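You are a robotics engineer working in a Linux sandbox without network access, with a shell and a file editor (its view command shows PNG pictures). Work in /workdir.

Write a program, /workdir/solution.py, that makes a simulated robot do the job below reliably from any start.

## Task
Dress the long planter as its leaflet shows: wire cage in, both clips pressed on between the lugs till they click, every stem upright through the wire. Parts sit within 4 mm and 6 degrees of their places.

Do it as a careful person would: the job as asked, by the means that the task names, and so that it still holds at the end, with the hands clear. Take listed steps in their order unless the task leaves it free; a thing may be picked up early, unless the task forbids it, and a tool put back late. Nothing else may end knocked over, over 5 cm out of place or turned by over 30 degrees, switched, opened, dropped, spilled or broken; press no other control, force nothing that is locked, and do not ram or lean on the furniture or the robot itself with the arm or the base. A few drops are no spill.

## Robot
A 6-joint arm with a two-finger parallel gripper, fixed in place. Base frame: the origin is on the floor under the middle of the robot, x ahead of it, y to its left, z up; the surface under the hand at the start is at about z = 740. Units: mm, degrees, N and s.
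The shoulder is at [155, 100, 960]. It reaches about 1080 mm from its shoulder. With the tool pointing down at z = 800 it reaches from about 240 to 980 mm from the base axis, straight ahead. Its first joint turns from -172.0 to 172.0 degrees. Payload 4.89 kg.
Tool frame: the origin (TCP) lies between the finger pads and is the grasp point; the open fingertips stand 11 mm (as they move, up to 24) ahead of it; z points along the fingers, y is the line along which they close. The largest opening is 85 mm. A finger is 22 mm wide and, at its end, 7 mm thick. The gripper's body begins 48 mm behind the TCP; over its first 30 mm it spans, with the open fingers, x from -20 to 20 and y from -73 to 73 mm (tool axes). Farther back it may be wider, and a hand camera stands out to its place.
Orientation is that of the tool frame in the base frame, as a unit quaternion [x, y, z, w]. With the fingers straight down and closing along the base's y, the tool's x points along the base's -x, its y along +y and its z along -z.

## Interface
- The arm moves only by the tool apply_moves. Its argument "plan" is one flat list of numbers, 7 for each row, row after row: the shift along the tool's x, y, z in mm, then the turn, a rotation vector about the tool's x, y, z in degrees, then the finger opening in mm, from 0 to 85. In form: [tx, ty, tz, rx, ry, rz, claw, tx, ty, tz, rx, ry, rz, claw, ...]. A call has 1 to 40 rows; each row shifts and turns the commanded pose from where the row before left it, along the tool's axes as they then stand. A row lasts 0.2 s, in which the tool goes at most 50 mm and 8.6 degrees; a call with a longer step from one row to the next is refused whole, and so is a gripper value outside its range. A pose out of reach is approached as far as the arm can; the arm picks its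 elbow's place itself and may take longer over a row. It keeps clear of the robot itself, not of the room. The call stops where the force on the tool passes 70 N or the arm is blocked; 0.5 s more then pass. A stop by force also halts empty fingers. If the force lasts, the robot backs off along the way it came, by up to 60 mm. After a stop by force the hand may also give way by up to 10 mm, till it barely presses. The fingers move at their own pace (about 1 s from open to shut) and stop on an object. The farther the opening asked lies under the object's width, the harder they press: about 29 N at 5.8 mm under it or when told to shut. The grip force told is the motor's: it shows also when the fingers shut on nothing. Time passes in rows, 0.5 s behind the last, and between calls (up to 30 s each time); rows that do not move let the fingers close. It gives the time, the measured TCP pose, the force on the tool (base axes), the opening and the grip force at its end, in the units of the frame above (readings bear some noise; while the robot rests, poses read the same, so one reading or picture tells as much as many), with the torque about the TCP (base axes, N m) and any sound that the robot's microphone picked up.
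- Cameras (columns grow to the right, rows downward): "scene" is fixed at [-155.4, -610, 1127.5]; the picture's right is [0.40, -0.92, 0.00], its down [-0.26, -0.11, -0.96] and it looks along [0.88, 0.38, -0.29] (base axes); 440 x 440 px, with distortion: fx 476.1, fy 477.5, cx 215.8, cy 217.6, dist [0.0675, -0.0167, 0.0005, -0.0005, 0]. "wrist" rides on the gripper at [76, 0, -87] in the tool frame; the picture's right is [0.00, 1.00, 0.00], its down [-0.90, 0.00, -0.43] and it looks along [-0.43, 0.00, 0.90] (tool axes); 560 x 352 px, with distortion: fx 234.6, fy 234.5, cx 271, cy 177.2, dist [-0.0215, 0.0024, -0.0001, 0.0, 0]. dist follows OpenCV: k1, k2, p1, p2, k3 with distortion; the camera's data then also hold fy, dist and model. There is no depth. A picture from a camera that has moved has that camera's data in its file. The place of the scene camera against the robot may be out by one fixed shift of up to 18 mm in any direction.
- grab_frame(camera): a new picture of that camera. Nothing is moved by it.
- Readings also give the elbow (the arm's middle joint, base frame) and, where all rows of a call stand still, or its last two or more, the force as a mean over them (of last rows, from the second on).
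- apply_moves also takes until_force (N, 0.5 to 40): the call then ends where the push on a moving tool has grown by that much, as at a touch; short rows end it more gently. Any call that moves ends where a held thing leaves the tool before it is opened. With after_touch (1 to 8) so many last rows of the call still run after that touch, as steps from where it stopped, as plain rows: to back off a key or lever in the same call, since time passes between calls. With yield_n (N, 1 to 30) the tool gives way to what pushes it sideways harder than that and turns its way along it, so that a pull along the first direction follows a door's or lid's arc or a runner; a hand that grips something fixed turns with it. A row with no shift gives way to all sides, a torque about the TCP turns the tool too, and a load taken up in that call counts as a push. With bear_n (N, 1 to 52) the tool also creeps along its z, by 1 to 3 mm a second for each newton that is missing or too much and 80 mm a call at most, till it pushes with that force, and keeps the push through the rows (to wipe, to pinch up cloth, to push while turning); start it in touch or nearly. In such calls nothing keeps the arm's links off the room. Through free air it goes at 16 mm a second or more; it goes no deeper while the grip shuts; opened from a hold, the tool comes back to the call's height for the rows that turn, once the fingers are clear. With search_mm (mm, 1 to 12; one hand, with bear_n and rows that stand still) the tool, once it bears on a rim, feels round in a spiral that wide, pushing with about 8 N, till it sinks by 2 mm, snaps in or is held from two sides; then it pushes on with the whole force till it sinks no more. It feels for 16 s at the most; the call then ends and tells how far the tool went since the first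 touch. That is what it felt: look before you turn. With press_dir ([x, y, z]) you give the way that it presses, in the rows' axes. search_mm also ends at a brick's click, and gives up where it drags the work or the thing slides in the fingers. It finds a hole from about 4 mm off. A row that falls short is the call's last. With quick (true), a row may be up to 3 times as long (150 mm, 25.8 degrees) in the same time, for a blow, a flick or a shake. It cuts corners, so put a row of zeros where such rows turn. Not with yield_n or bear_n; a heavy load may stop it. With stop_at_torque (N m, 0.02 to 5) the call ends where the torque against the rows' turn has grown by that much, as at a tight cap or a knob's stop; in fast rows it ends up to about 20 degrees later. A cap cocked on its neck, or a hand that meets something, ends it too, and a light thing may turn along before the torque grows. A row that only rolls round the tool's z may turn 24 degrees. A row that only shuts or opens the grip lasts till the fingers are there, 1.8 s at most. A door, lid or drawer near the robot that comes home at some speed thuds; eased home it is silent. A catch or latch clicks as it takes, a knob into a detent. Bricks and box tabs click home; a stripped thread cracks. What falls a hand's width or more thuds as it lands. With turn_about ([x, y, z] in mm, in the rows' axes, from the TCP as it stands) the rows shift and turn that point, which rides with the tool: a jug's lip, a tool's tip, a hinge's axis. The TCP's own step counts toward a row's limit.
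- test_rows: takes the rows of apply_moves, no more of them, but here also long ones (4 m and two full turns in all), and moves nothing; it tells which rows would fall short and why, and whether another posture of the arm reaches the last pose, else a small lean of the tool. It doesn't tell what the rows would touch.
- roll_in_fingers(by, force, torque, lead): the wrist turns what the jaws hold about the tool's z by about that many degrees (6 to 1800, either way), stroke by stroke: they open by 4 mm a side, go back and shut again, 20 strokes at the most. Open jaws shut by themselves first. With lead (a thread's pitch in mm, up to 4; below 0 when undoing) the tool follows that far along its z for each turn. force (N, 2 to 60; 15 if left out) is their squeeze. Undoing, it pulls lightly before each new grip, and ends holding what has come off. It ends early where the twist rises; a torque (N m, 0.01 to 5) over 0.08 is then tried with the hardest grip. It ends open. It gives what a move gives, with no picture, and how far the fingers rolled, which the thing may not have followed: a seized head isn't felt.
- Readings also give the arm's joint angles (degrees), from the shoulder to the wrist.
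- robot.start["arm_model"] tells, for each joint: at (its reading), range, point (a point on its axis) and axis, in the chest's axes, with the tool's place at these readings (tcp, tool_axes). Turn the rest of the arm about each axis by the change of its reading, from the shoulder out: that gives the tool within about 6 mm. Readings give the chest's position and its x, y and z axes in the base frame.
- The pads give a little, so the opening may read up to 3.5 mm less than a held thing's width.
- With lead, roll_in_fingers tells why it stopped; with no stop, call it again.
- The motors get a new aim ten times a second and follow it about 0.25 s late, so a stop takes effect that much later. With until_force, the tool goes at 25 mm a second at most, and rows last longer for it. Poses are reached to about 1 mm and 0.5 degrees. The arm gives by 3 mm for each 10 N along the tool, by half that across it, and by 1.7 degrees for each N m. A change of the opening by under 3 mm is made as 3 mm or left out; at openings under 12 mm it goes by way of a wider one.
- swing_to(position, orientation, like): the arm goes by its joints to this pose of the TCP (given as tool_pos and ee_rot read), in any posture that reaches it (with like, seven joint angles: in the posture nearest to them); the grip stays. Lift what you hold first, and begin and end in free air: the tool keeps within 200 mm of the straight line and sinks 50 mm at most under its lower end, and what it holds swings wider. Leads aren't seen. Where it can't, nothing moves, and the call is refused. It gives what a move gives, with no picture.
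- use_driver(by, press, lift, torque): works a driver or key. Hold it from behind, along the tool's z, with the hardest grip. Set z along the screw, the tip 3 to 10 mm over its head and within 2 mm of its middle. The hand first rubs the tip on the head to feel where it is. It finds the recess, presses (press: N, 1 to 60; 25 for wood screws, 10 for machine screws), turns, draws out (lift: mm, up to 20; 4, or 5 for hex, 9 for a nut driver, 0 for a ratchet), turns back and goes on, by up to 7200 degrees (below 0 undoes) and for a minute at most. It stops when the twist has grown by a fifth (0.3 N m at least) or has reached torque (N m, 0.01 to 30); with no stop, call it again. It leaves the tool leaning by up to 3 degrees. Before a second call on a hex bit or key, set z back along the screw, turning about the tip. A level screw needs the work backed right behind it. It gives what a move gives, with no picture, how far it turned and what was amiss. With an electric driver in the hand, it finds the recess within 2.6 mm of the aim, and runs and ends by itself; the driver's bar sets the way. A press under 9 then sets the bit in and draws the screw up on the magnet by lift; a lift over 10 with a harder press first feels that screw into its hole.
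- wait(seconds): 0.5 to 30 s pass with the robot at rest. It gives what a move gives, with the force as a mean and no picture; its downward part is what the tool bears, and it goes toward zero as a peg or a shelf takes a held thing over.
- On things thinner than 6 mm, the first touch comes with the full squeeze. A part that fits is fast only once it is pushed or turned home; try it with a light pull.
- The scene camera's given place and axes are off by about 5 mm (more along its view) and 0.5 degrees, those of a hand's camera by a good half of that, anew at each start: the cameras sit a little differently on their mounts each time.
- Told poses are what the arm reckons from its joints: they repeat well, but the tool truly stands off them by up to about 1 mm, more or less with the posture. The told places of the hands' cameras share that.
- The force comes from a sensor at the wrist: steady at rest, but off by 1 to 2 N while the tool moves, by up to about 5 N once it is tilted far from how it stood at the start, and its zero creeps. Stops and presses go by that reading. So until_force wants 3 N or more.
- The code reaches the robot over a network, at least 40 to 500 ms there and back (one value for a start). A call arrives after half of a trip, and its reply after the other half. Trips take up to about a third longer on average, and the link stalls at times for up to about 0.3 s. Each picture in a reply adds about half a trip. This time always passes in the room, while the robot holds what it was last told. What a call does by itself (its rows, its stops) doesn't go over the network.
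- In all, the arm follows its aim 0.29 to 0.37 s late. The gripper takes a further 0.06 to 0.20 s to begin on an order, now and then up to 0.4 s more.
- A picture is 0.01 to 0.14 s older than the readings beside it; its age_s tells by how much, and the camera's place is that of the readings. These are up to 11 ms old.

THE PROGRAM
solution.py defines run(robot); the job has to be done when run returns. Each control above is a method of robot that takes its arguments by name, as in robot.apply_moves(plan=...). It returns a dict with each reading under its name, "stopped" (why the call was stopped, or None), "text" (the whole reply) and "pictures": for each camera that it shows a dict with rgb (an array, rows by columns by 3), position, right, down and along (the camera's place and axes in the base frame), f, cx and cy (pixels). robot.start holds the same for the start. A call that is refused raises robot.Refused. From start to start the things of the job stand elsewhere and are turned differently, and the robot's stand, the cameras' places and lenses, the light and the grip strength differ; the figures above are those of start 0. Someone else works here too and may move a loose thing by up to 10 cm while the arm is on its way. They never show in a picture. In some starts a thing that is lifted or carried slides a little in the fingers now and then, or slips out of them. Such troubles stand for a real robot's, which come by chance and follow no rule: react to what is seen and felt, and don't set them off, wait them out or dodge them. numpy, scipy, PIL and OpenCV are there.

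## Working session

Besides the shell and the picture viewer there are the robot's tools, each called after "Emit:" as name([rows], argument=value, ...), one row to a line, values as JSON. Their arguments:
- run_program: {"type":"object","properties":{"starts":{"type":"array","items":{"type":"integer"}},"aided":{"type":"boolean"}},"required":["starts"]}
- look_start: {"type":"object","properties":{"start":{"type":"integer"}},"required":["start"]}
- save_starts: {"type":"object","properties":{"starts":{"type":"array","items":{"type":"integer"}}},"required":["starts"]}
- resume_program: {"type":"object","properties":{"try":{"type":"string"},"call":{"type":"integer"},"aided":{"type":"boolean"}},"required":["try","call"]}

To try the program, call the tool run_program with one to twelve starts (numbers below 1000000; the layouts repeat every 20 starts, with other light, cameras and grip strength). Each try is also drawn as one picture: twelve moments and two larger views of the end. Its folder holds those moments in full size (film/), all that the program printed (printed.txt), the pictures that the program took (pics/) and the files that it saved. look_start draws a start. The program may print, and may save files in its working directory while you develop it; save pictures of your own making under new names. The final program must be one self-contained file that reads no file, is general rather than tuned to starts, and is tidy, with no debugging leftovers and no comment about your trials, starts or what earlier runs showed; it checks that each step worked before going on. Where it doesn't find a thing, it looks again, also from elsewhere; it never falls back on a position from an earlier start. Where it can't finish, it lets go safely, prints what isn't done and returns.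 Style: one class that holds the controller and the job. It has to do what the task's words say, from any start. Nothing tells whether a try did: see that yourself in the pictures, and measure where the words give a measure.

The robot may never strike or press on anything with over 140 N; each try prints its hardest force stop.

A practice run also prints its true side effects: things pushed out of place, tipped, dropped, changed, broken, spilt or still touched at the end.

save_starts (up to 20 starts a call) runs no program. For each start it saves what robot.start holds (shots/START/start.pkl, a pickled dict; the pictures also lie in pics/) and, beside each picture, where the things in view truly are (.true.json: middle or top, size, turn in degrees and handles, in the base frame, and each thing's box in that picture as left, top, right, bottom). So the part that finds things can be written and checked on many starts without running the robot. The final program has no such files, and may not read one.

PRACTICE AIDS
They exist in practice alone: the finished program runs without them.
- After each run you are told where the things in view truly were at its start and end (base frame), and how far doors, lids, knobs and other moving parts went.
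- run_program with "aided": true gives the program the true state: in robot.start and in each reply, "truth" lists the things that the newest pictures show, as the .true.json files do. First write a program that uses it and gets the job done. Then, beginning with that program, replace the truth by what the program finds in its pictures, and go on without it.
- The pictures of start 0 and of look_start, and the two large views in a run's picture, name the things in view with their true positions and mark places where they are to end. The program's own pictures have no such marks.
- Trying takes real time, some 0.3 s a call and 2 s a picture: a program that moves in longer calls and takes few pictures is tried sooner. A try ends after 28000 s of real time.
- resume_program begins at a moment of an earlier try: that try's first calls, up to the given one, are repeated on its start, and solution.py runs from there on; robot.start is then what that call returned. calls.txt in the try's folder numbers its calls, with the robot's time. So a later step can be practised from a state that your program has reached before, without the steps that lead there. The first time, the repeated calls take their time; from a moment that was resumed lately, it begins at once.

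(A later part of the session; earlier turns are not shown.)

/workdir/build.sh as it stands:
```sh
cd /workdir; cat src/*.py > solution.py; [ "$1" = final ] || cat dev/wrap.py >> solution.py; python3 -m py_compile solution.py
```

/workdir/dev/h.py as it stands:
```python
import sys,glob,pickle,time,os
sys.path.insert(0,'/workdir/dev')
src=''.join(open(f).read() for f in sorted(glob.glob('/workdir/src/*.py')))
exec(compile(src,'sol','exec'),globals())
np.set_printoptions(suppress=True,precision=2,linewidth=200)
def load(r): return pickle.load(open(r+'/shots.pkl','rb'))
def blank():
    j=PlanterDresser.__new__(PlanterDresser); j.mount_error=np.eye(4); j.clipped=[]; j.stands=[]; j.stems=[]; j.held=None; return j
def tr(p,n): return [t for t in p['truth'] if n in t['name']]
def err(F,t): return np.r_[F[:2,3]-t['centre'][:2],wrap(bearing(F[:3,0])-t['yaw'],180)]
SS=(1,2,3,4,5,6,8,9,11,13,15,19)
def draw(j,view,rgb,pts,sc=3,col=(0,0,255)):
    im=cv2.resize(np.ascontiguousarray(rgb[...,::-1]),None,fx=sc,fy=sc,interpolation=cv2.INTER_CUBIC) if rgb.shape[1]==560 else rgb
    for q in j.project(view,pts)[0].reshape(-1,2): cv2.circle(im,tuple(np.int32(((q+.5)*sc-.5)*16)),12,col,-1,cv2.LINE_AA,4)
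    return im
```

Emit:
run_program(starts=[23,25,29], aided=true)

```text
start 23: the program ran to its end; ended at 324 s after 125 calls; force stops 0; side effects: fp orange0 is still touched; picture: runs/023_start23/film.png
truly, at the start (base frame, mm): long planter middle [642.0, -338.0, 783.0], turned -123.0 degrees; wire cage middle [515.0, -207.0, 790.0], turned -136.0 degrees; tall pink dahlia middle [722.0, -47.0, 845.0], turned -130.0 degrees; tall orange ranunculus middle [771.0, -88.0, 833.0], turned -130.0 degrees; tall orange ranunculus middle [423.0, -489.0, 833.0], turned -131.0 degrees; tall green sprig middle [823.0, -132.0, 845.0], turned -130.0 degrees; tall green sprig middle [474.0, -534.0, 845.0], turned -131.0 degrees; short white ranunculus middle [799.0, -189.0, 819.0], turned -130.0 degrees; short white ranunculus middle [528.0, -500.0, 819.0], turned -131.0 degrees; short white ranunculus middle [755.0, -152.0, 819.0], turned -130.0 degrees; short white ranunculus middle [484.0, -462.0, 819.0], turned -131.0 degrees; short red rose middle [710.0, -114.0, 813.0], turned -130.0 degrees; short red rose middle [440.0, -424.0, 813.0], turned -131.0 degrees; short red rose middle [666.0, -77.0, 813.0], turned -130.0 degrees; short red rose middle [396.0, -386.0, 813.0], turned -131.0 degrees; rim clip middle [634.0, -25.0, 756.0], turned -48.0 degrees
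truly, at the end (base frame, mm): long planter middle [642.0, -338.0, 783.0], turned -123.0 degrees; wire cage middle [642.0, -337.0, 796.0], turned -122.0 degrees; tall pink dahlia middle [638.0, -332.0, 845.0], turned -127.0 degrees; tall orange ranunculus middle [498.0, -188.0, 848.0], turned -127.0 degrees; tall orange ranunculus middle [423.0, -489.0, 833.0], turned -131.0 degrees; tall green sprig middle [823.0, -132.0, 845.0], turned -130.0 degrees; tall green sprig middle [474.0, -534.0, 845.0], turned -131.0 degrees; short white ranunculus middle [799.0, -189.0, 819.0], turned -130.0 degrees; short white ranunculus middle [528.0, -500.0, 819.0], turned -131.0 degrees; short white ranunculus middle [755.0, -152.0, 819.0], turned -130.0 degrees; short white ranunculus middle [484.0, -462.0, 819.0], turned -131.0 degrees; short red rose middle [710.0, -114.0, 813.0], turned -130.0 degrees; short red rose middle [440.0, -424.0, 813.0], turned -131.0 degrees; short red rose middle [666.0, -77.0, 813.0], turned -130.0 degrees; short red rose middle [396.0, -386.0, 813.0], turned -131.0 degrees; rim clip middle [586.0, -426.0, 831.0], turned -123.0 degrees
o 45 room 21 CAP 125 calls 323.5 cpu 50 real 326

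start 25: the program ran to its end; ended at 300 s after 125 calls; force stops 0; side effects: fp orange0 is still touched; picture: runs/023_start25/film.png
truly, at the start (base frame, mm): long planter middle [614.0, -308.0, 783.0], turned -137.0 degrees; wire cage middle [518.0, -206.0, 790.0], turned -135.0 degrees; tall pink dahlia middle [724.0, -76.0, 845.0], turned -134.0 degrees; tall orange ranunculus middle [770.0, -121.0, 833.0], turned -134.0 degrees; tall orange ranunculus middle [435.0, -486.0, 833.0], turned -143.0 degrees; tall green sprig middle [819.0, -169.0, 845.0], turned -134.0 degrees; tall green sprig middle [476.0, -541.0, 845.0], turned -143.0 degrees; short white ranunculus middle [792.0, -224.0, 819.0], turned -134.0 degrees; short white ranunculus middle [536.0, -519.0, 819.0], turned -143.0 degrees; short white ranunculus middle [750.0, -184.0, 819.0], turned -134.0 degrees; short white ranunculus middle [501.0, -473.0, 819.0], turned -143.0 degrees; short red rose middle [708.0, -143.0, 813.0], turned -134.0 degrees; short red rose middle [466.0, -426.0, 813.0], turned -143.0 degrees; short red rose middle [666.0, -103.0, 813.0], turned -134.0 degrees; short red rose middle [431.0, -380.0, 813.0], turned -143.0 degrees; rim clip middle [646.0, -18.0, 756.0], turned -38.0 degrees
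truly, at the end (base frame, mm): long planter middle [614.0, -308.0, 783.0], turned -137.0 degrees; wire cage middle [615.0, -307.0, 796.0], turned -137.0 degrees; tall pink dahlia middle [612.0, -301.0, 845.0], turned -128.0 degrees; tall orange ranunculus middle [661.0, -280.0, 923.0], turned 113.0 degrees; tall orange ranunculus middle [435.0, -486.0, 833.0], turned -143.0 degrees; tall green sprig middle [819.0, -169.0, 845.0], turned -134.0 degrees; tall green sprig middle [476.0, -541.0, 845.0], turned -143.0 degrees; short white ranunculus middle [792.0, -224.0, 819.0], turned -134.0 degrees; short white ranunculus middle [536.0, -519.0, 819.0], turned -143.0 degrees; short white ranunculus middle [750.0, -184.0, 819.0], turned -134.0 degrees; short white ranunculus middle [501.0, -473.0, 819.0], turned -143.0 degrees; short red rose middle [708.0, -143.0, 813.0], turned -134.0 degrees; short red rose middle [466.0, -426.0, 813.0], turned -143.0 degrees; short red rose middle [666.0, -103.0, 813.0], turned -134.0 degrees; short red rose middle [431.0, -380.0, 813.0], turned -143.0 degrees; rim clip middle [537.0, -379.0, 831.0], turned -137.0 degrees
o 45 room 20 gauge 1.3 [ 2.5 -0.5] -0.6 [0.33 0.5 0.54] room 6 120/8 CAP 125 calls 299.5 cpu 44 real 307

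start 29: the program ran to its end; ended at 318 s after 125 calls; force stops 0; side effects: fp orange0 is still touched; picture: runs/023_start29/film.png
truly, at the start (base frame, mm): long planter middle [660.0, -334.0, 783.0], turned -146.0 degrees; wire cage middle [505.0, -198.0, 790.0], turned -136.0 degrees; tall pink dahlia middle [724.0, -43.0, 845.0], turned -131.0 degrees; tall orange ranunculus middle [772.0, -85.0, 833.0], turned -131.0 degrees; tall orange ranunculus middle [418.0, -491.0, 833.0], turned -136.0 degrees; tall green sprig middle [824.0, -129.0, 845.0], turned -131.0 degrees; tall green sprig middle [465.0, -540.0, 845.0], turned -136.0 degrees; short white ranunculus middle [800.0, -186.0, 819.0], turned -131.0 degrees; short white ranunculus middle [522.0, -511.0, 819.0], turned -136.0 degrees; short white ranunculus middle [756.0, -149.0, 819.0], turned -131.0 degrees; short white ranunculus middle [482.0, -470.0, 819.0], turned -136.0 degrees; short red rose middle [712.0, -111.0, 813.0], turned -131.0 degrees; short red rose middle [441.0, -428.0, 813.0], turned -136.0 degrees; short red rose middle [668.0, -73.0, 813.0], turned -131.0 degrees; short red rose middle [401.0, -386.0, 813.0], turned -136.0 degrees; rim clip middle [634.0, -22.0, 756.0], turned -44.0 degrees
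truly, at the end (base frame, mm): long planter middle [660.0, -334.0, 783.0], turned -146.0 degrees; wire cage middle [660.0, -333.0, 796.0], turned -146.0 degrees; tall pink dahlia middle [657.0, -328.0, 845.0], turned -129.0 degrees; tall orange ranunculus middle [704.0, -311.0, 922.0], turned 127.0 degrees; tall orange ranunculus middle [418.0, -491.0, 833.0], turned -136.0 degrees; tall green sprig middle [824.0, -129.0, 845.0], turned -131.0 degrees; tall green sprig middle [465.0, -540.0, 845.0], turned -136.0 degrees; short white ranunculus middle [800.0, -186.0, 819.0], turned -131.0 degrees; short white ranunculus middle [522.0, -511.0, 819.0], turned -136.0 degrees; short white ranunculus middle [756.0, -149.0, 819.0], turned -131.0 degrees; short white ranunculus middle [482.0, -470.0, 819.0], turned -136.0 degrees; short red rose middle [712.0, -111.0, 813.0], turned -131.0 degrees; short red rose middle [441.0, -428.0, 813.0], turned -136.0 degrees; short red rose middle [668.0, -73.0, 813.0], turned -131.0 degrees; short red rose middle [401.0, -386.0, 813.0], turned -136.0 degrees; rim clip middle [573.0, -393.0, 831.0], turned -145.0 degrees
o 45 room 21 gauge 1.6 [1.  1.2] -0.3 [0.42 0.4 0.62] room 14 120/4 CAP 125 calls 317.8 cpu 46 real 326
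```

```bash
cd /workdir && for s in 23 25 29; do echo == $s; cat runs/023_start$s/out.txt | cut -c1-170; python3 dev/lg.py d 023_start$s 1 125 clip | grep -B1 -A1 -E "ferry" | cut -c1-230; done
```

```text
== 23
find planter 0.60 2.8
find cage 0.51 1.6
planter 0.57 0.4
cage hold [-0.6  0.2  0.3  0.2  0.2 -0.2] 0.66
cage z 0.9
find planter 0.68 0.3
cage [-0.1 -0.7  5.5]
stems dwrwsrrsrwwoo
find planter 0.68 0.4
find clip 0.62 1.4
[0.54 0.4 0.75] (0,0) 1.0 pressed 1 0.0 [-1.3  3.3  1.8]
find planter 0.67 0.2
find clip 0.67 5.6
[0.54 0.3 0.48] (0,0) 0.9 pressed 1 -0.4 [-3.4  0.1  3.5]
find planter 0.79 1.8
d 45 room 24 gauge 1.3 [ 1.5 -1. ] -0.2 [0.41 0.3 0.53] room 18 0/0 [ 1.1  0.1 -0. ] [0.38 0.5 0.72] => d 2 [ 0.8 -1.2] 3.2 -115 True
o 45 room 21 CAP
 24 grip<pick_up<set_cage<persist<dress    uvz  511.0  218.5  842.0 r  -1 s  0 F[0 0 0] g47.2   [466 431 756] y-48 t0
 25 ferry<set_cage<persist<dress           uvz  692.7  217.2  955.2 r  12 s  0 F[ 0  0 -1] g47.2   [466 431 756] y-48 t0
 26 snap<set_cage<persist<dress            [466 431 756] y-48 t0
--
 63 grip<pick_up<take_clip<set_clip<<lambd uvz  459.8  431.2  782.4 r  -2 s 20 F[0 1 0] g28.0   [467 431 757] y-48 t0
 64 ferry<set_clip<<lambda><persist<dress  uvz  714.1  119.9  887.0 r -77 s 20 F[ 0  0 -1] g28.0   [716 113 861] y-123 t0
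 65 snap<set_clip<<lambda><persist<dress   [716 113 861] y-123 t0
--
 81 grip<pick_up<take_clip<set_clip<<lambd uvz  461.0  -10.4  782.4 r  14 s 20 F[0 1 0] g28.0   [716 113 831] y-123 t0
 82 ferry<set_clip<<lambda><persist<dress  uvz  670.0  313.2  886.9 r 103 s 20 F[0 1 0] g28.0   [716 113 831] y-123 t0
 83 snap<set_clip<<lambda><persist<dress   [716 113 831] y-123 t0
== 25
find planter 0.68 3.7
find cage 0.38 1.5
planter 0.55 0.3
cage hold [-0.4 -1.   0.4  0.5  0.1  0.1] 0.58
cage z 1.3
find planter 0.73 0.3
cage [-0.6 -0.3  5.5]
stems sdwrwroowrwrs
find planter 0.73 0.1
find clip 0.63 1.6
[0.54 0.6 0.51] (0,0) 5.0 pressed 1 1.5 [-6.   0.1  3.5]
find planter 0.72 0.1
find clip 0.61 2.4
[0.52 0.9 0.44] (0,0) 2.8 pressed 1 1.7 [-0.5  0.9  3.7]
find planter 0.79 0.4
d 45 room 21 gauge 1.3 [ 1.  -1.5] -0.5 [0.36 0.2 0.63] room 18 0/0 [-0.2 -0.2  0.4] [0.26 0.5 0.56] => d 2 [ 0.9 -0.9] 3.3 -115 True
o 45 room 20 gauge 1.3 [ 2.5 -0.5] -0.6 [0.33 0.5 0.54] room 6 120/8 CAP
 24 grip<pick_up<set_cage<persist<dress    uvz  513.2  220.6  842.1 r  -0 s  0 F[0 0 0] g47.6   [470 444 756] y-38 t0
 25 ferry<set_cage<persist<dress           uvz  652.4  217.3  955.2 r  -3 s  0 F[0 0 0] g47.6   [470 444 756] y-38 t0
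 26 snap<set_cage<persist<dress            [470 444 756] y-38 t0
--
 57 grip<pick_up<take_clip<set_clip<<lambd uvz  463.7  444.1  781.9 r   7 s 20 F[ 0 -1  0] g28.0   [470 445 757] y-38 t0
 58 ferry<set_clip<<lambda><persist<dress  uvz  647.6  117.9  886.1 r -92 s 20 F[-1  0  0] g28.0   [647 112 859] y-137 t0
 59 snap<set_clip<<lambda><persist<dress   [647 112 859] y-137 t0
--
 75 grip<pick_up<take_clip<set_clip<<lambd uvz  487.0   10.3  782.4 r   4 s 20 F[ 0 -1  1] g28.0   [648 112 831] y-137 t0
 76 ferry<set_clip<<lambda><persist<dress  uvz  656.1  315.7  886.8 r  88 s 20 F[1 0 0] g28.0   [648 112 831] y-137 t0
 77 snap<set_clip<<lambda><persist<dress   [648 112 831] y-137 t0
== 29
find planter 0.73 2.5
find cage 0.38 1.1
planter 0.59 0.2
cage hold [ 0.5 -1.2  0.9  0.4  0.2 -0.1] 0.58
cage z 2.1
find planter 0.78 0.2
cage [-0.3 -0.4  5.5]
stems srdwowrsorrww
find planter 0.77 0.2
find clip 0.69 0.7
[0.61 0.3 0.78] (0,0) 0.8 pressed 1 -0.3 [ 0.4 -0.4  1.5]
find planter 0.76 0.3
find clip 0.67 5.0
[0.54 0.5 0.60] (0,0) 0.9 pressed 1 -0.2 [-3.2  3.8  3. ]
find planter 0.85 1.1
d 45 room 23 gauge 1.6 [ 0.5 -0.2] -0.3 [0.45 0.2 0.64] room 19 0/0 [-0.9  0.4 -0. ] [0.30 0.5 0.67] => d 2 [-0.5 -0.4] 3.5 -79 True
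o 45 room 21 gauge 1.6 [1.  1.2] -0.3 [0.42 0.4 0.62] room 14 120/4 CAP
 24 grip<pick_up<set_cage<persist<dress    uvz  497.9  217.4  842.7 r  -1 s  0 F[0 0 2] g47.6   [464 433 756] y-44 t0
 25 ferry<set_cage<persist<dress           uvz  702.9  231.2  955.3 r -11 s  0 F[0 0 0] g47.6   [464 433 756] y-44 t0
 26 snap<set_cage<persist<dress            [464 433 756] y-44 t0
--
 57 grip<pick_up<take_clip<set_clip<<lambd uvz  457.4  433.1  782.7 r   0 s 20 F[ 0 -1  1] g28.0   [463 433 757] y-44 t0
 58 ferry<set_clip<<lambda><persist<dress  uvz  684.2  132.8  886.8 r-101 s 20 F[0 0 0] g28.0   [683 127 861] y-145 t0
 59 snap<set_clip<<lambda><persist<dress   [683 127 861] y-145 t0
--
 75 grip<pick_up<take_clip<set_clip<<lambd uvz  449.3   -3.5  781.9 r   8 s 20 F[ 0 -1  0] g28.0   [683 127 831] y-145 t0
 76 ferry<set_clip<<lambda><persist<dress  uvz  722.7  328.5  887.3 r  79 s 20 F[0 0 0] g28.0   [683 127 831] y-145 t0
 77 snap<set_clip<<lambda><persist<dress   [683 127 831] y-145 t0
```

```bash
cd /workdir && sed -i 's/^CAP = .*/CAP = 750/' dev/wrap.py && sh build.sh && echo built
```

```text
built
```

Emit:
run_program(starts=[22,23,25,26,29,31,32,33,34,35,36,37], aided=true)

```text
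start 22: the program ran to its end; ended at 1240 s after 468 calls; force stops 0; side effects: none; picture: runs/024_start22/film.png
truly, at the start (base frame, mm): long planter middle [652.0, -310.0, 783.0], turned -135.0 degrees; wire cage middle [522.0, -217.0, 790.0], turned -145.0 degrees; tall pink dahlia middle [781.0, -99.0, 845.0], turned -136.0 degrees; tall orange ranunculus middle [826.0, -144.0, 833.0], turned -136.0 degrees; tall orange ranunculus middle [503.0, -539.0, 833.0], turned -122.0 degrees; tall green sprig middle [874.0, -193.0, 845.0], turned -136.0 degrees; tall green sprig middle [560.0, -576.0, 845.0], turned -122.0 degrees; short white ranunculus middle [845.0, -248.0, 819.0], turned -136.0 degrees; short white ranunculus middle [608.0, -534.0, 819.0], turned -122.0 degrees; short white ranunculus middle [804.0, -207.0, 819.0], turned -135.0 degrees; short white ranunculus middle [559.0, -503.0, 819.0], turned -122.0 degrees; short red rose middle [763.0, -165.0, 813.0], turned -136.0 degrees; short red rose middle [510.0, -472.0, 813.0], turned -122.0 degrees; short red rose middle [723.0, -124.0, 813.0], turned -135.0 degrees; short red rose middle [461.0, -441.0, 813.0], turned -122.0 degrees; rim clip middle [638.0, -18.0, 756.0], turned -43.0 degrees
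truly, at the end (base frame, mm): long planter middle [652.0, -310.0, 783.0], turned -135.0 degrees; wire cage middle [652.0, -309.0, 796.0], turned -134.0 degrees; tall pink dahlia middle [647.0, -305.0, 845.0], turned -137.0 degrees; tall orange ranunculus middle [616.0, -338.0, 833.0], turned -44.0 degrees; tall orange ranunculus middle [679.0, -275.0, 833.0], turned 100.0 degrees; tall green sprig middle [586.0, -368.0, 845.0], turned -59.0 degrees; tall green sprig middle [710.0, -244.0, 846.0], turned -147.0 degrees; short white ranunculus middle [667.0, -356.0, 819.0], turned 5.0 degrees; short white ranunculus middle [698.0, -324.0, 819.0], turned -166.0 degrees; short white ranunculus middle [605.0, -295.0, 819.0], turned -5.0 degrees; short white ranunculus middle [636.0, -263.0, 819.0], turned -51.0 degrees; short red rose middle [727.0, -292.0, 813.0], turned 135.0 degrees; short red rose middle [667.0, -231.0, 813.0], turned -126.0 degrees; short red rose middle [635.0, -388.0, 813.0], turned -37.0 degrees; short red rose middle [573.0, -328.0, 813.0], turned -101.0 degrees; rim clip middle [578.0, -384.0, 831.0], turned -135.0 degrees
The planter is dressed. 468 calls 1240.3 cpu 120 real 1155

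start 23: the program ran to its end; ended at 1456 s after 526 calls; force stops 0; side effects: none; picture: runs/024_start23/film.png
truly, at the start (base frame, mm): long planter middle [642.0, -338.0, 783.0], turned -123.0 degrees; wire cage middle [515.0, -207.0, 790.0], turned -136.0 degrees; tall pink dahlia middle [722.0, -47.0, 845.0], turned -130.0 degrees; tall orange ranunculus middle [771.0, -88.0, 833.0], turned -130.0 degrees; tall orange ranunculus middle [423.0, -489.0, 833.0], turned -131.0 degrees; tall green sprig middle [823.0, -132.0, 845.0], turned -130.0 degrees; tall green sprig middle [474.0, -534.0, 845.0], turned -131.0 degrees; short white ranunculus middle [799.0, -189.0, 819.0], turned -130.0 degrees; short white ranunculus middle [528.0, -500.0, 819.0], turned -131.0 degrees; short white ranunculus middle [755.0, -152.0, 819.0], turned -130.0 degrees; short white ranunculus middle [484.0, -462.0, 819.0], turned -131.0 degrees; short red rose middle [710.0, -114.0, 813.0], turned -130.0 degrees; short red rose middle [440.0, -424.0, 813.0], turned -131.0 degrees; short red rose middle [666.0, -77.0, 813.0], turned -130.0 degrees; short red rose middle [396.0, -386.0, 813.0], turned -131.0 degrees; rim clip middle [634.0, -25.0, 756.0], turned -48.0 degrees
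truly, at the end (base frame, mm): long planter middle [642.0, -338.0, 783.0], turned -123.0 degrees; wire cage middle [643.0, -336.0, 796.0], turned -123.0 degrees; tall pink dahlia middle [637.0, -332.0, 845.0], turned -127.0 degrees; tall orange ranunculus middle [614.0, -371.0, 833.0], turned -4.0 degrees; tall orange ranunculus middle [662.0, -296.0, 833.0], turned 126.0 degrees; tall green sprig middle [590.0, -409.0, 845.0], turned -93.0 degrees; tall green sprig middle [688.0, -257.0, 845.0], turned -123.0 degrees; short white ranunculus middle [667.0, -379.0, 819.0], turned -150.0 degrees; short white ranunculus middle [691.0, -341.0, 819.0], turned -116.0 degrees; short white ranunculus middle [595.0, -331.0, 819.0], turned 16.0 degrees; short white ranunculus middle [618.0, -296.0, 819.0], turned -104.0 degrees; short red rose middle [715.0, -303.0, 813.0], turned 144.0 degrees; short red rose middle [642.0, -256.0, 813.0], turned -116.0 degrees; short red rose middle [643.0, -417.0, 813.0], turned -22.0 degrees; short red rose middle [569.0, -370.0, 813.0], turned -99.0 degrees; rim clip middle [586.0, -426.0, 831.0], turned -123.0 degrees
The planter is dressed. 526 calls 1455.5 cpu 143 real 1306

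start 25: the program ran to its end; ended at 1922 s after 750 calls; force stops 0; side effects: none; picture: runs/024_start25/film.png
truly, at the start (base frame, mm): long planter middle [614.0, -308.0, 783.0], turned -137.0 degrees; wire cage middle [518.0, -206.0, 790.0], turned -135.0 degrees; tall pink dahlia middle [724.0, -76.0, 845.0], turned -134.0 degrees; tall orange ranunculus middle [770.0, -121.0, 833.0], turned -134.0 degrees; tall orange ranunculus middle [435.0, -486.0, 833.0], turned -143.0 degrees; tall green sprig middle [819.0, -169.0, 845.0], turned -134.0 degrees; tall green sprig middle [476.0, -541.0, 845.0], turned -143.0 degrees; short white ranunculus middle [792.0, -224.0, 819.0], turned -134.0 degrees; short white ranunculus middle [536.0, -519.0, 819.0], turned -143.0 degrees; short white ranunculus middle [750.0, -184.0, 819.0], turned -134.0 degrees; short white ranunculus middle [501.0, -473.0, 819.0], turned -143.0 degrees; short red rose middle [708.0, -143.0, 813.0], turned -134.0 degrees; short red rose middle [466.0, -426.0, 813.0], turned -143.0 degrees; short red rose middle [666.0, -103.0, 813.0], turned -134.0 degrees; short red rose middle [431.0, -380.0, 813.0], turned -143.0 degrees; rim clip middle [646.0, -18.0, 756.0], turned -38.0 degrees
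truly, at the end (base frame, mm): long planter middle [614.0, -308.0, 783.0], turned -137.0 degrees; wire cage middle [615.0, -309.0, 796.0], turned -137.0 degrees; tall pink dahlia middle [608.0, -283.0, 830.0], turned -88.0 degrees; tall orange ranunculus middle [509.0, -217.0, 751.0], turned 139.0 degrees; tall orange ranunculus middle [503.0, -180.0, 753.0], turned -64.0 degrees; tall green sprig middle [685.0, -244.0, 845.0], turned -127.0 degrees; tall green sprig middle [559.0, -370.0, 845.0], turned -143.0 degrees; short white ranunculus middle [655.0, -318.0, 819.0], turned -114.0 degrees; short white ranunculus middle [627.0, -348.0, 818.0], turned 80.0 degrees; short white ranunculus middle [609.0, -268.0, 819.0], turned -75.0 degrees; short white ranunculus middle [577.0, -296.0, 819.0], turned 25.0 degrees; short red rose middle [591.0, -387.0, 813.0], turned -28.0 degrees; short red rose middle [536.0, -323.0, 813.0], turned -159.0 degrees; short red rose middle [694.0, -294.0, 813.0], turned 126.0 degrees; short red rose middle [635.0, -231.0, 813.0], turned -147.0 degrees; rim clip middle [537.0, -379.0, 831.0], turned -137.0 degrees
CAP 750 calls 1921.7 cpu 250 real 1936

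start 26: the program ran to its end; ended at 1374 s after 532 calls; force stops 0; side effects: none; picture: runs/024_start26/film.png
truly, at the start (base frame, mm): long planter middle [651.0, -316.0, 783.0], turned -128.0 degrees; wire cage middle [511.0, -190.0, 790.0], turned -133.0 degrees; tall pink dahlia middle [739.0, -48.0, 845.0], turned -135.0 degrees; tall orange ranunculus middle [785.0, -94.0, 833.0], turned -135.0 degrees; tall orange ranunculus middle [452.0, -493.0, 833.0], turned -145.0 degrees; tall green sprig middle [833.0, -142.0, 845.0], turned -135.0 degrees; tall green sprig middle [490.0, -549.0, 845.0], turned -145.0 degrees; short white ranunculus middle [805.0, -197.0, 819.0], turned -135.0 degrees; short white ranunculus middle [551.0, -530.0, 819.0], turned -145.0 degrees; short white ranunculus middle [764.0, -156.0, 819.0], turned -135.0 degrees; short white ranunculus middle [518.0, -482.0, 819.0], turned -145.0 degrees; short red rose middle [722.0, -115.0, 813.0], turned -135.0 degrees; short red rose middle [485.0, -434.0, 813.0], turned -145.0 degrees; short red rose middle [681.0, -74.0, 813.0], turned -135.0 degrees; short red rose middle [452.0, -386.0, 813.0], turned -145.0 degrees; rim clip middle [655.0, -29.0, 756.0], turned -42.0 degrees
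truly, at the end (base frame, mm): long planter middle [651.0, -316.0, 783.0], turned -128.0 degrees; wire cage middle [651.0, -316.0, 796.0], turned -128.0 degrees; tall pink dahlia middle [646.0, -312.0, 845.0], turned -132.0 degrees; tall orange ranunculus middle [619.0, -348.0, 833.0], turned -10.0 degrees; tall orange ranunculus middle [675.0, -276.0, 833.0], turned 103.0 degrees; tall green sprig middle [589.0, -381.0, 845.0], turned 22.0 degrees; tall green sprig middle [702.0, -243.0, 845.0], turned -161.0 degrees; short white ranunculus middle [672.0, -361.0, 819.0], turned -17.0 degrees; short white ranunculus middle [698.0, -326.0, 819.0], turned -162.0 degrees; short white ranunculus middle [604.0, -306.0, 819.0], turned 2.0 degrees; short white ranunculus middle [632.0, -271.0, 819.0], turned -48.0 degrees; short red rose middle [643.0, -396.0, 813.0], turned 68.0 degrees; short red rose middle [659.0, -236.0, 813.0], turned -154.0 degrees; short red rose middle [727.0, -290.0, 813.0], turned 138.0 degrees; short red rose middle [575.0, -342.0, 813.0], turned -126.0 degrees; rim clip middle [586.0, -398.0, 831.0], turned -129.0 degrees
The planter is dressed. 532 calls 1373.8 cpu 151 real 1303

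start 29: the program ran to its end; ended at 1857 s after 735 calls; force stops 0; side effects: none; picture: runs/024_start29/film.png
truly, at the start (base frame, mm): long planter middle [660.0, -334.0, 783.0], turned -146.0 degrees; wire cage middle [505.0, -198.0, 790.0], turned -136.0 degrees; tall pink dahlia middle [724.0, -43.0, 845.0], turned -131.0 degrees; tall orange ranunculus middle [772.0, -85.0, 833.0], turned -131.0 degrees; tall orange ranunculus middle [418.0, -491.0, 833.0], turned -136.0 degrees; tall green sprig middle [824.0, -129.0, 845.0], turned -131.0 degrees; tall green sprig middle [465.0, -540.0, 845.0], turned -136.0 degrees; short white ranunculus middle [800.0, -186.0, 819.0], turned -131.0 degrees; short white ranunculus middle [522.0, -511.0, 819.0], turned -136.0 degrees; short white ranunculus middle [756.0, -149.0, 819.0], turned -131.0 degrees; short white ranunculus middle [482.0, -470.0, 819.0], turned -136.0 degrees; short red rose middle [712.0, -111.0, 813.0], turned -131.0 degrees; short red rose middle [441.0, -428.0, 813.0], turned -136.0 degrees; short red rose middle [668.0, -73.0, 813.0], turned -131.0 degrees; short red rose middle [401.0, -386.0, 813.0], turned -136.0 degrees; rim clip middle [634.0, -22.0, 756.0], turned -44.0 degrees
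truly, at the end (base frame, mm): long planter middle [660.0, -334.0, 783.0], turned -146.0 degrees; wire cage middle [660.0, -333.0, 796.0], turned -146.0 degrees; tall pink dahlia middle [657.0, -327.0, 845.0], turned -130.0 degrees; tall orange ranunculus middle [697.0, -301.0, 833.0], turned 124.0 degrees; tall orange ranunculus middle [620.0, -354.0, 833.0], turned -49.0 degrees; tall green sprig middle [730.0, -278.0, 845.0], turned 135.0 degrees; tall green sprig middle [584.0, -378.0, 846.0], turned -79.0 degrees; short white ranunculus middle [483.0, -136.0, 746.0], turned 83.0 degrees; short white ranunculus middle [655.0, -284.0, 819.0], turned -81.0 degrees; short white ranunculus middle [704.0, -356.0, 819.0], turned 72.0 degrees; short white ranunculus middle [667.0, -380.0, 819.0], turned 107.0 degrees; short red rose middle [629.0, -407.0, 813.0], turned -44.0 degrees; short red rose middle [579.0, -336.0, 813.0], turned -137.0 degrees; short red rose middle [740.0, -331.0, 813.0], turned 129.0 degrees; short red rose middle [692.0, -259.0, 813.0], turned -164.0 degrees; rim clip middle [573.0, -393.0, 831.0], turned -146.0 degrees
Not done: the white stem at 22.5, -39. 735 calls 1856.5 cpu 250 real 1725

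start 31: the program ran to its end; ended at 1300 s after 464 calls; force stops 0; side effects: none; picture: runs/024_start31/film.png
truly, at the start (base frame, mm): long planter middle [620.0, -329.0, 783.0], turned -135.0 degrees; wire cage middle [516.0, -191.0, 790.0], turned -135.0 degrees; tall pink dahlia middle [749.0, -122.0, 845.0], turned -132.0 degrees; tall orange ranunculus middle [796.0, -165.0, 833.0], turned -132.0 degrees; tall orange ranunculus middle [424.0, -477.0, 833.0], turned -130.0 degrees; tall green sprig middle [847.0, -211.0, 845.0], turned -132.0 degrees; tall green sprig middle [476.0, -521.0, 845.0], turned -130.0 degrees; short white ranunculus middle [821.0, -267.0, 819.0], turned -132.0 degrees; short white ranunculus middle [530.0, -486.0, 819.0], turned -130.0 degrees; short white ranunculus middle [778.0, -228.0, 819.0], turned -132.0 degrees; short white ranunculus middle [485.0, -449.0, 819.0], turned -130.0 degrees; short red rose middle [735.0, -189.0, 813.0], turned -132.0 degrees; short red rose middle [441.0, -411.0, 813.0], turned -130.0 degrees; short red rose middle [692.0, -150.0, 813.0], turned -132.0 degrees; short red rose middle [396.0, -374.0, 813.0], turned -130.0 degrees; rim clip middle [647.0, -32.0, 756.0], turned -70.0 degrees
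truly, at the end (base frame, mm): long planter middle [620.0, -329.0, 783.0], turned -135.0 degrees; wire cage middle [621.0, -328.0, 796.0], turned -135.0 degrees; tall pink dahlia middle [617.0, -323.0, 845.0], turned -129.0 degrees; tall orange ranunculus middle [586.0, -357.0, 833.0], turned 5.0 degrees; tall orange ranunculus middle [649.0, -293.0, 833.0], turned 158.0 degrees; tall green sprig middle [554.0, -387.0, 845.0], turned -40.0 degrees; tall green sprig middle [682.0, -262.0, 846.0], turned -141.0 degrees; short white ranunculus middle [668.0, -343.0, 819.0], turned 130.0 degrees; short white ranunculus middle [636.0, -375.0, 819.0], turned -138.0 degrees; short white ranunculus middle [575.0, -313.0, 819.0], turned -7.0 degrees; short white ranunculus middle [607.0, -281.0, 819.0], turned -6.0 degrees; short red rose middle [700.0, -311.0, 813.0], turned 132.0 degrees; short red rose middle [638.0, -251.0, 813.0], turned -137.0 degrees; short red rose middle [605.0, -406.0, 813.0], turned -36.0 degrees; short red rose middle [543.0, -345.0, 813.0], turned -117.0 degrees; rim clip middle [546.0, -404.0, 831.0], turned -135.0 degrees
The planter is dressed. 464 calls 1300.2 cpu 120 real 1204

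start 32: the program ran to its end; ended at 1284 s after 487 calls; force stops 0; side effects: none; picture: runs/024_start32/film.png
truly, at the start (base frame, mm): long planter middle [633.0, -330.0, 783.0], turned -143.0 degrees; wire cage middle [505.0, -204.0, 790.0], turned -137.0 degrees; tall pink dahlia middle [728.0, -49.0, 845.0], turned -133.0 degrees; tall orange ranunculus middle [775.0, -93.0, 833.0], turned -133.0 degrees; tall orange ranunculus middle [422.0, -500.0, 833.0], turned -135.0 degrees; tall green sprig middle [825.0, -140.0, 845.0], turned -133.0 degrees; tall green sprig middle [470.0, -549.0, 845.0], turned -135.0 degrees; short white ranunculus middle [798.0, -196.0, 819.0], turned -133.0 degrees; short white ranunculus middle [527.0, -519.0, 819.0], turned -135.0 degrees; short white ranunculus middle [756.0, -156.0, 819.0], turned -133.0 degrees; short white ranunculus middle [486.0, -478.0, 819.0], turned -135.0 degrees; short red rose middle [713.0, -116.0, 813.0], turned -133.0 degrees; short red rose middle [445.0, -436.0, 813.0], turned -135.0 degrees; short red rose middle [671.0, -76.0, 813.0], turned -133.0 degrees; short red rose middle [404.0, -395.0, 813.0], turned -135.0 degrees; rim clip middle [625.0, -23.0, 756.0], turned -41.0 degrees
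truly, at the end (base frame, mm): long planter middle [633.0, -330.0, 783.0], turned -143.0 degrees; wire cage middle [633.0, -329.0, 796.0], turned -143.0 degrees; tall pink dahlia middle [629.0, -324.0, 845.0], turned -132.0 degrees; tall orange ranunculus middle [665.0, -299.0, 833.0], turned 167.0 degrees; tall orange ranunculus middle [593.0, -352.0, 833.0], turned -54.0 degrees; tall green sprig middle [703.0, -272.0, 846.0], turned -133.0 degrees; tall green sprig middle [559.0, -378.0, 845.0], turned -70.0 degrees; short white ranunculus middle [677.0, -351.0, 819.0], turned 78.0 degrees; short white ranunculus middle [641.0, -378.0, 819.0], turned 75.0 degrees; short white ranunculus middle [625.0, -281.0, 819.0], turned -97.0 degrees; short white ranunculus middle [589.0, -308.0, 819.0], turned 21.0 degrees; short red rose middle [605.0, -405.0, 813.0], turned -42.0 degrees; short red rose middle [553.0, -335.0, 813.0], turned -125.0 degrees; short red rose middle [713.0, -323.0, 813.0], turned 128.0 degrees; short red rose middle [661.0, -254.0, 813.0], turned -149.0 degrees; rim clip middle [549.0, -393.0, 831.0], turned -143.0 degrees
The planter is dressed. 487 calls 1284.2 cpu 132 real 1227

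start 33: the program ran to its end; ended at 1443 s after 502 calls; force stops 0; side effects: none; picture: runs/024_start33/film.png
truly, at the start (base frame, mm): long planter middle [612.0, -322.0, 783.0], turned -134.0 degrees; wire cage middle [505.0, -199.0, 790.0], turned -138.0 degrees; tall pink dahlia middle [752.0, -101.0, 845.0], turned -140.0 degrees; tall orange ranunculus middle [793.0, -150.0, 833.0], turned -140.0 degrees; tall orange ranunculus middle [411.0, -470.0, 833.0], turned -136.0 degrees; tall green sprig middle [836.0, -203.0, 845.0], turned -140.0 degrees; tall green sprig middle [458.0, -519.0, 845.0], turned -136.0 degrees; short white ranunculus middle [803.0, -255.0, 819.0], turned -140.0 degrees; short white ranunculus middle [515.0, -489.0, 819.0], turned -136.0 degrees; short white ranunculus middle [766.0, -210.0, 819.0], turned -140.0 degrees; short white ranunculus middle [475.0, -448.0, 819.0], turned -136.0 degrees; short red rose middle [728.0, -165.0, 813.0], turned -140.0 degrees; short red rose middle [434.0, -406.0, 813.0], turned -136.0 degrees; short red rose middle [691.0, -121.0, 813.0], turned -140.0 degrees; short red rose middle [393.0, -365.0, 813.0], turned -136.0 degrees; rim clip middle [659.0, -44.0, 756.0], turned -40.0 degrees
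truly, at the end (base frame, mm): long planter middle [612.0, -322.0, 783.0], turned -134.0 degrees; wire cage middle [612.0, -322.0, 796.0], turned -134.0 degrees; tall pink dahlia middle [608.0, -318.0, 845.0], turned -134.0 degrees; tall orange ranunculus middle [578.0, -351.0, 833.0], turned 7.0 degrees; tall orange ranunculus middle [639.0, -287.0, 833.0], turned 157.0 degrees; tall green sprig middle [547.0, -383.0, 846.0], turned -100.0 degrees; tall green sprig middle [671.0, -258.0, 846.0], turned -134.0 degrees; short white ranunculus middle [565.0, -308.0, 819.0], turned 169.0 degrees; short white ranunculus middle [628.0, -369.0, 819.0], turned -151.0 degrees; short white ranunculus middle [659.0, -336.0, 819.0], turned -162.0 degrees; short white ranunculus middle [597.0, -276.0, 819.0], turned -21.0 degrees; short red rose middle [689.0, -304.0, 813.0], turned 122.0 degrees; short red rose middle [627.0, -245.0, 813.0], turned -141.0 degrees; short red rose middle [596.0, -401.0, 813.0], turned -41.0 degrees; short red rose middle [533.0, -345.0, 813.0], turned -128.0 degrees; rim clip middle [539.0, -398.0, 831.0], turned -134.0 degrees
The planter is dressed. 502 calls 1442.5 cpu 130 real 1289

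start 34: the program ran to its end; ended at 1448 s after 545 calls; force stops 0; side effects: none; picture: runs/024_start34/film.png
truly, at the start (base frame, mm): long planter middle [648.0, -320.0, 783.0], turned -142.0 degrees; wire cage middle [512.0, -204.0, 790.0], turned -134.0 degrees; tall pink dahlia middle [747.0, -72.0, 845.0], turned -138.0 degrees; tall orange ranunculus middle [790.0, -120.0, 833.0], turned -138.0 degrees; tall orange ranunculus middle [455.0, -497.0, 833.0], turned -140.0 degrees; tall green sprig middle [835.0, -170.0, 845.0], turned -138.0 degrees; tall green sprig middle [499.0, -549.0, 845.0], turned -140.0 degrees; short white ranunculus middle [804.0, -224.0, 819.0], turned -138.0 degrees; short white ranunculus middle [558.0, -523.0, 819.0], turned -140.0 degrees; short white ranunculus middle [765.0, -181.0, 819.0], turned -138.0 degrees; short white ranunculus middle [520.0, -479.0, 819.0], turned -140.0 degrees; short red rose middle [727.0, -137.0, 813.0], turned -138.0 degrees; short red rose middle [483.0, -435.0, 813.0], turned -140.0 degrees; short red rose middle [688.0, -94.0, 813.0], turned -138.0 degrees; short red rose middle [445.0, -391.0, 813.0], turned -140.0 degrees; rim clip middle [630.0, -30.0, 756.0], turned -33.0 degrees
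truly, at the end (base frame, mm): long planter middle [648.0, -320.0, 783.0], turned -142.0 degrees; wire cage middle [649.0, -319.0, 796.0], turned -142.0 degrees; tall pink dahlia middle [645.0, -314.0, 845.0], turned -138.0 degrees; tall orange ranunculus middle [680.0, -293.0, 833.0], turned 108.0 degrees; tall orange ranunculus middle [608.0, -347.0, 833.0], turned -9.0 degrees; tall green sprig middle [718.0, -260.0, 846.0], turned -135.0 degrees; tall green sprig middle [576.0, -369.0, 845.0], turned -98.0 degrees; short white ranunculus middle [659.0, -366.0, 819.0], turned 31.0 degrees; short white ranunculus middle [694.0, -339.0, 819.0], turned 78.0 degrees; short white ranunculus middle [607.0, -298.0, 819.0], turned -15.0 degrees; short white ranunculus middle [642.0, -270.0, 819.0], turned -59.0 degrees; short red rose middle [622.0, -395.0, 813.0], turned -50.0 degrees; short red rose middle [569.0, -326.0, 813.0], turned -141.0 degrees; short red rose middle [729.0, -311.0, 813.0], turned 121.0 degrees; short red rose middle [676.0, -243.0, 813.0], turned -171.0 degrees; rim clip middle [565.0, -385.0, 831.0], turned -142.0 degrees
The planter is dressed. 545 calls 1447.8 cpu 130 real 1365

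start 35: the program ran to its end; ended at 1798 s after 750 calls; force stops 0; side effects: fp red1 on the floor; picture: runs/024_start35/film.png
truly, at the start (base frame, mm): long planter middle [624.0, -302.0, 783.0], turned -130.0 degrees; wire cage middle [518.0, -194.0, 790.0], turned -138.0 degrees; tall pink dahlia middle [734.0, -69.0, 845.0], turned -129.0 degrees; tall orange ranunculus middle [784.0, -109.0, 833.0], turned -129.0 degrees; tall orange ranunculus middle [429.0, -489.0, 833.0], turned -130.0 degrees; tall green sprig middle [837.0, -152.0, 845.0], turned -129.0 degrees; tall green sprig middle [481.0, -533.0, 845.0], turned -130.0 degrees; short white ranunculus middle [814.0, -210.0, 819.0], turned -129.0 degrees; short white ranunculus middle [535.0, -499.0, 819.0], turned -130.0 degrees; short white ranunculus middle [769.0, -173.0, 819.0], turned -129.0 degrees; short white ranunculus middle [490.0, -461.0, 819.0], turned -130.0 degrees; short red rose middle [724.0, -136.0, 813.0], turned -129.0 degrees; short red rose middle [446.0, -424.0, 813.0], turned -130.0 degrees; short red rose middle [679.0, -100.0, 813.0], turned -129.0 degrees; short red rose middle [401.0, -387.0, 813.0], turned -130.0 degrees; rim clip middle [655.0, -17.0, 756.0], turned -52.0 degrees
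truly, at the end (base frame, mm): long planter middle [624.0, -302.0, 783.0], turned -130.0 degrees; wire cage middle [625.0, -302.0, 796.0], turned -130.0 degrees; tall pink dahlia middle [623.0, -305.0, 845.0], turned -128.0 degrees; tall orange ranunculus middle [603.0, -336.0, 833.0], turned 6.0 degrees; tall orange ranunculus middle [649.0, -269.0, 833.0], turned 105.0 degrees; tall green sprig middle [531.0, -273.0, 801.0], turned 29.0 degrees; tall green sprig middle [565.0, -369.0, 846.0], turned -108.0 degrees; short white ranunculus middle [524.0, -172.0, 750.0], turned -136.0 degrees; short white ranunculus middle [577.0, -291.0, 819.0], turned -13.0 degrees; short white ranunculus middle [636.0, -346.0, 818.0], turned -175.0 degrees; short white ranunculus middle [673.0, -311.0, 819.0], turned -111.0 degrees; short red rose middle [702.0, -277.0, 813.0], turned 152.0 degrees; short red rose middle [615.0, -382.0, 813.0], turned -25.0 degrees; short red rose middle [512.0, -181.0, 755.0], turned 143.0 degrees; rim clip middle [557.0, -383.0, 831.0], turned -130.0 degrees; rim clip middle [691.0, -221.0, 831.0], turned 51.0 degrees
CAP 750 calls 1798.0 cpu 267 real 1787

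start 36: the program ran to its end; ended at 1710 s after 587 calls; force stops 0; side effects: none; picture: runs/024_start36/film.png
truly, at the start (base frame, mm): long planter middle [634.0, -310.0, 783.0], turned -130.0 degrees; wire cage middle [504.0, -195.0, 790.0], turned -131.0 degrees; tall pink dahlia middle [780.0, -78.0, 845.0], turned -136.0 degrees; tall orange ranunculus middle [824.0, -124.0, 833.0], turned -136.0 degrees; tall orange ranunculus middle [468.0, -529.0, 833.0], turned -134.0 degrees; tall green sprig middle [871.0, -173.0, 845.0], turned -136.0 degrees; tall green sprig middle [517.0, -576.0, 845.0], turned -134.0 degrees; short white ranunculus middle [842.0, -228.0, 819.0], turned -136.0 degrees; short white ranunculus middle [573.0, -545.0, 819.0], turned -134.0 degrees; short white ranunculus middle [802.0, -186.0, 819.0], turned -136.0 degrees; short white ranunculus middle [531.0, -505.0, 819.0], turned -134.0 degrees; short red rose middle [761.0, -144.0, 813.0], turned -136.0 degrees; short red rose middle [489.0, -465.0, 813.0], turned -134.0 degrees; short red rose middle [721.0, -102.0, 813.0], turned -136.0 degrees; short red rose middle [447.0, -425.0, 813.0], turned -134.0 degrees; rim clip middle [638.0, -1.0, 756.0], turned -44.0 degrees
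truly, at the end (base frame, mm): long planter middle [634.0, -310.0, 783.0], turned -130.0 degrees; wire cage middle [635.0, -311.0, 796.0], turned -130.0 degrees; tall pink dahlia middle [631.0, -307.0, 845.0], turned -131.0 degrees; tall orange ranunculus middle [603.0, -342.0, 833.0], turned 8.0 degrees; tall orange ranunculus middle [659.0, -273.0, 833.0], turned 161.0 degrees; tall green sprig middle [576.0, -376.0, 845.0], turned -98.0 degrees; tall green sprig middle [690.0, -238.0, 846.0], turned -94.0 degrees; short white ranunculus middle [655.0, -356.0, 818.0], turned 9.0 degrees; short white ranunculus middle [588.0, -300.0, 819.0], turned -3.0 degrees; short white ranunculus middle [617.0, -265.0, 819.0], turned -88.0 degrees; short white ranunculus middle [682.0, -322.0, 819.0], turned -153.0 degrees; short red rose middle [645.0, -231.0, 813.0], turned -146.0 degrees; short red rose middle [559.0, -335.0, 813.0], turned -113.0 degrees; short red rose middle [626.0, -390.0, 813.0], turned -38.0 degrees; short red rose middle [712.0, -286.0, 813.0], turned 139.0 degrees; rim clip middle [566.0, -391.0, 831.0], turned -130.0 degrees
The planter is dressed. 587 calls 1710.0 cpu 175 real 1519

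start 37: the program ran to its end; ended at 301 s after 146 calls; force stops 0; side effects: none; picture: runs/024_start37/film.png
truly, at the start (base frame, mm): long planter middle [656.0, -317.0, 783.0], turned -134.0 degrees; wire cage middle [497.0, -195.0, 790.0], turned -135.0 degrees; tall pink dahlia middle [724.0, -42.0, 845.0], turned -138.0 degrees; tall orange ranunculus middle [767.0, -89.0, 833.0], turned -138.0 degrees; tall orange ranunculus middle [423.0, -481.0, 833.0], turned -129.0 degrees; tall green sprig middle [813.0, -140.0, 845.0], turned -138.0 degrees; tall green sprig middle [476.0, -524.0, 845.0], turned -129.0 degrees; short white ranunculus middle [782.0, -193.0, 819.0], turned -138.0 degrees; short white ranunculus middle [529.0, -489.0, 819.0], turned -129.0 degrees; short white ranunculus middle [743.0, -151.0, 819.0], turned -138.0 degrees; short white ranunculus middle [484.0, -452.0, 819.0], turned -129.0 degrees; short red rose middle [704.0, -107.0, 813.0], turned -138.0 degrees; short red rose middle [439.0, -415.0, 813.0], turned -129.0 degrees; short red rose middle [665.0, -64.0, 813.0], turned -138.0 degrees; short red rose middle [394.0, -379.0, 813.0], turned -129.0 degrees; rim clip middle [629.0, -7.0, 756.0], turned -44.0 degrees
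truly, at the end (base frame, mm): long planter middle [656.0, -317.0, 783.0], turned -134.0 degrees; wire cage middle [656.0, -316.0, 796.0], turned -134.0 degrees; tall pink dahlia middle [724.0, -42.0, 845.0], turned -138.0 degrees; tall orange ranunculus middle [767.0, -89.0, 833.0], turned -138.0 degrees; tall orange ranunculus middle [423.0, -481.0, 833.0], turned -129.0 degrees; tall green sprig middle [813.0, -140.0, 845.0], turned -138.0 degrees; tall green sprig middle [476.0, -524.0, 845.0], turned -129.0 degrees; short white ranunculus middle [782.0, -193.0, 819.0], turned -138.0 degrees; short white ranunculus middle [529.0, -489.0, 819.0], turned -129.0 degrees; short white ranunculus middle [743.0, -151.0, 819.0], turned -138.0 degrees; short white ranunculus middle [484.0, -452.0, 819.0], turned -129.0 degrees; short red rose middle [704.0, -107.0, 813.0], turned -138.0 degrees; short red rose middle [439.0, -415.0, 813.0], turned -129.0 degrees; short red rose middle [665.0, -64.0, 813.0], turned -138.0 degrees; short red rose middle [394.0, -379.0, 813.0], turned -129.0 degrees; rim clip middle [583.0, -392.0, 831.0], turned -134.0 degrees
Not done: the second clip; finding the planter; all stems. 146 calls 300.7 cpu 52 real 358
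```

```bash
cd /workdir; for s in 37 25; do echo == $s; grep -v "^find" runs/024_start$s/out.txt | cut -c1-200 | head -24; done; grep "^find clip" runs/024_start37/out.txt | tr '\n' ';'
```

```text
== 37
planter 0.58 0.4
cage hold [ 0.5  0.   0.3  0.2  0.1 -0.1] 0.70
cage z 2.0
cage [ 0.1 -0.5  5.5]
stems srdwowrrrosww
[0.63 0.2 0.87] (0,0) 11.0 (0,1.2) 12.8 (0,-1.2) 11.1 (1.2,0) 12.8 (-1.2,0) 11.5 (1.2,1.2) 13.3 (1.2,-1.2) 3.0 pressed 1 -0.2 [-0.3 -1.1  0.8]
the second clip: the arm was stopped: stopped in row 9: the held thing left the tool; the commanded pose is now the measured one
the second clip: the clip is not to be found
the second clip: the fingers missed the clip
the second clip: the fingers missed the clip
Not done: the second clip; finding the planter; all stems.
== 25
planter 0.55 0.2
cage hold [-0.8 -0.7  0.3  0.1  0.1 -0.1] 0.58
cage z 1.1
cage [ 1.1 -0.   5.5]
stems sdwrwroosrwwr
[0.56 0.4 0.63] (0,0) 3.5 pressed 1 -0.4 [-5.4  3.2  1.8]
[0.51 0.7 0.55] (0,0) 2.7 pressed 1 -0.2 [-2.8 -0.2  2.7]
d 45 room 21 gauge 1.3 [ 3.  -0.8] 13.5 [0.34 0.4 0.59] room 138 0/0 [-0.7  0.3  0.7] [0.26 0.7 0.61] => d 5 [-0.1 -1.6] 3.5 -89 True
o 45 room 20 gauge 1.3 [1. 0.] -0.5 [0.24 0.7 0.49] room 8 150/4 [ 1.3  1.  59.1] gauge 1.3 [ 1.5 -0.2] 0.1 [0.22 0.4 0.51] room 8 150/4 [ 1.7  0.4 59.1] gauge 1.3 [0.8 0.8] 0.1 [0.21 0.5 0.47] room 8
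o 45 room 16 gauge 1.0 [ 1.2 -1.2] -0.1 [0.22 0.1 0.51] room 9 150/4 [ 1.2  0.8 59. ] gauge 1.0 [1.2 0.5] 0.2 [0.23 0.2 0.55] room 8 150/4 [ 0.5  0.4 58.7] gauge 1.0 [1. 0.] 0.1 [0.24 0.1 0.53] room 8
stems dswrwrsrwwr
the orange stem at -45, 0: no orange stem is to be found
stems dswrwrsrwwr
the orange stem at -45, 0: no orange stem is to be found
stems dswrwrswrwr
the orange stem at 45, 0: no orange stem is to be found
stems dswrwrswrwr
the orange stem at 45, 0: no orange stem is to be found
stems dswrwrswwrr
the orange stem at 45, 0: no orange stem is to be found
stems dswrwrswrwr
the orange stem at 45, 0: no orange stem is to be found
s 45 room 20 gauge 1.0 [13.5 -0.5] -0.1 [0.35 0.3 0.45] room 9 0/0 [ 0.6  1.4 71.3] gauge 1.0 [-12.8  -1. ] -0.6 [0.34 0.2 0.52] room 9 0/0 [0.1 0.7 0.7] [0.31 0.4 0.64] => s 2 [ 0.7 -0.1] 4.0 -108 Tr
s 35 room 4 gauge 1.0 [14.  -0.5] -0.4 [0.39 1.1 0.57] room 5 0/0 [ 0.2  1.1 71.5] gauge 0.9 [-13.8  -0.5] -1.1 [0.38 0.7 0.71] room 6 0/0 [ 0.5 -0.9  0.7] [0.27 0.7 0.64] => s 2 [-0.4 -1.4] 2.5 -93 T
find clip 0.75 0.5;find clip 0.75 5.9;find clip 0.47 3.2;find clip 0.14 9.1;find clip 0.41 6.5;find clip 0.07 7.8;find clip 0.48 3.2;find clip 0.48 6.4;find clip 0.24 3.6;find clip 0.31 20.4;find clip 0.20 15.4;find clip 0.48 3.5;find clip 0.48 3.3;
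```

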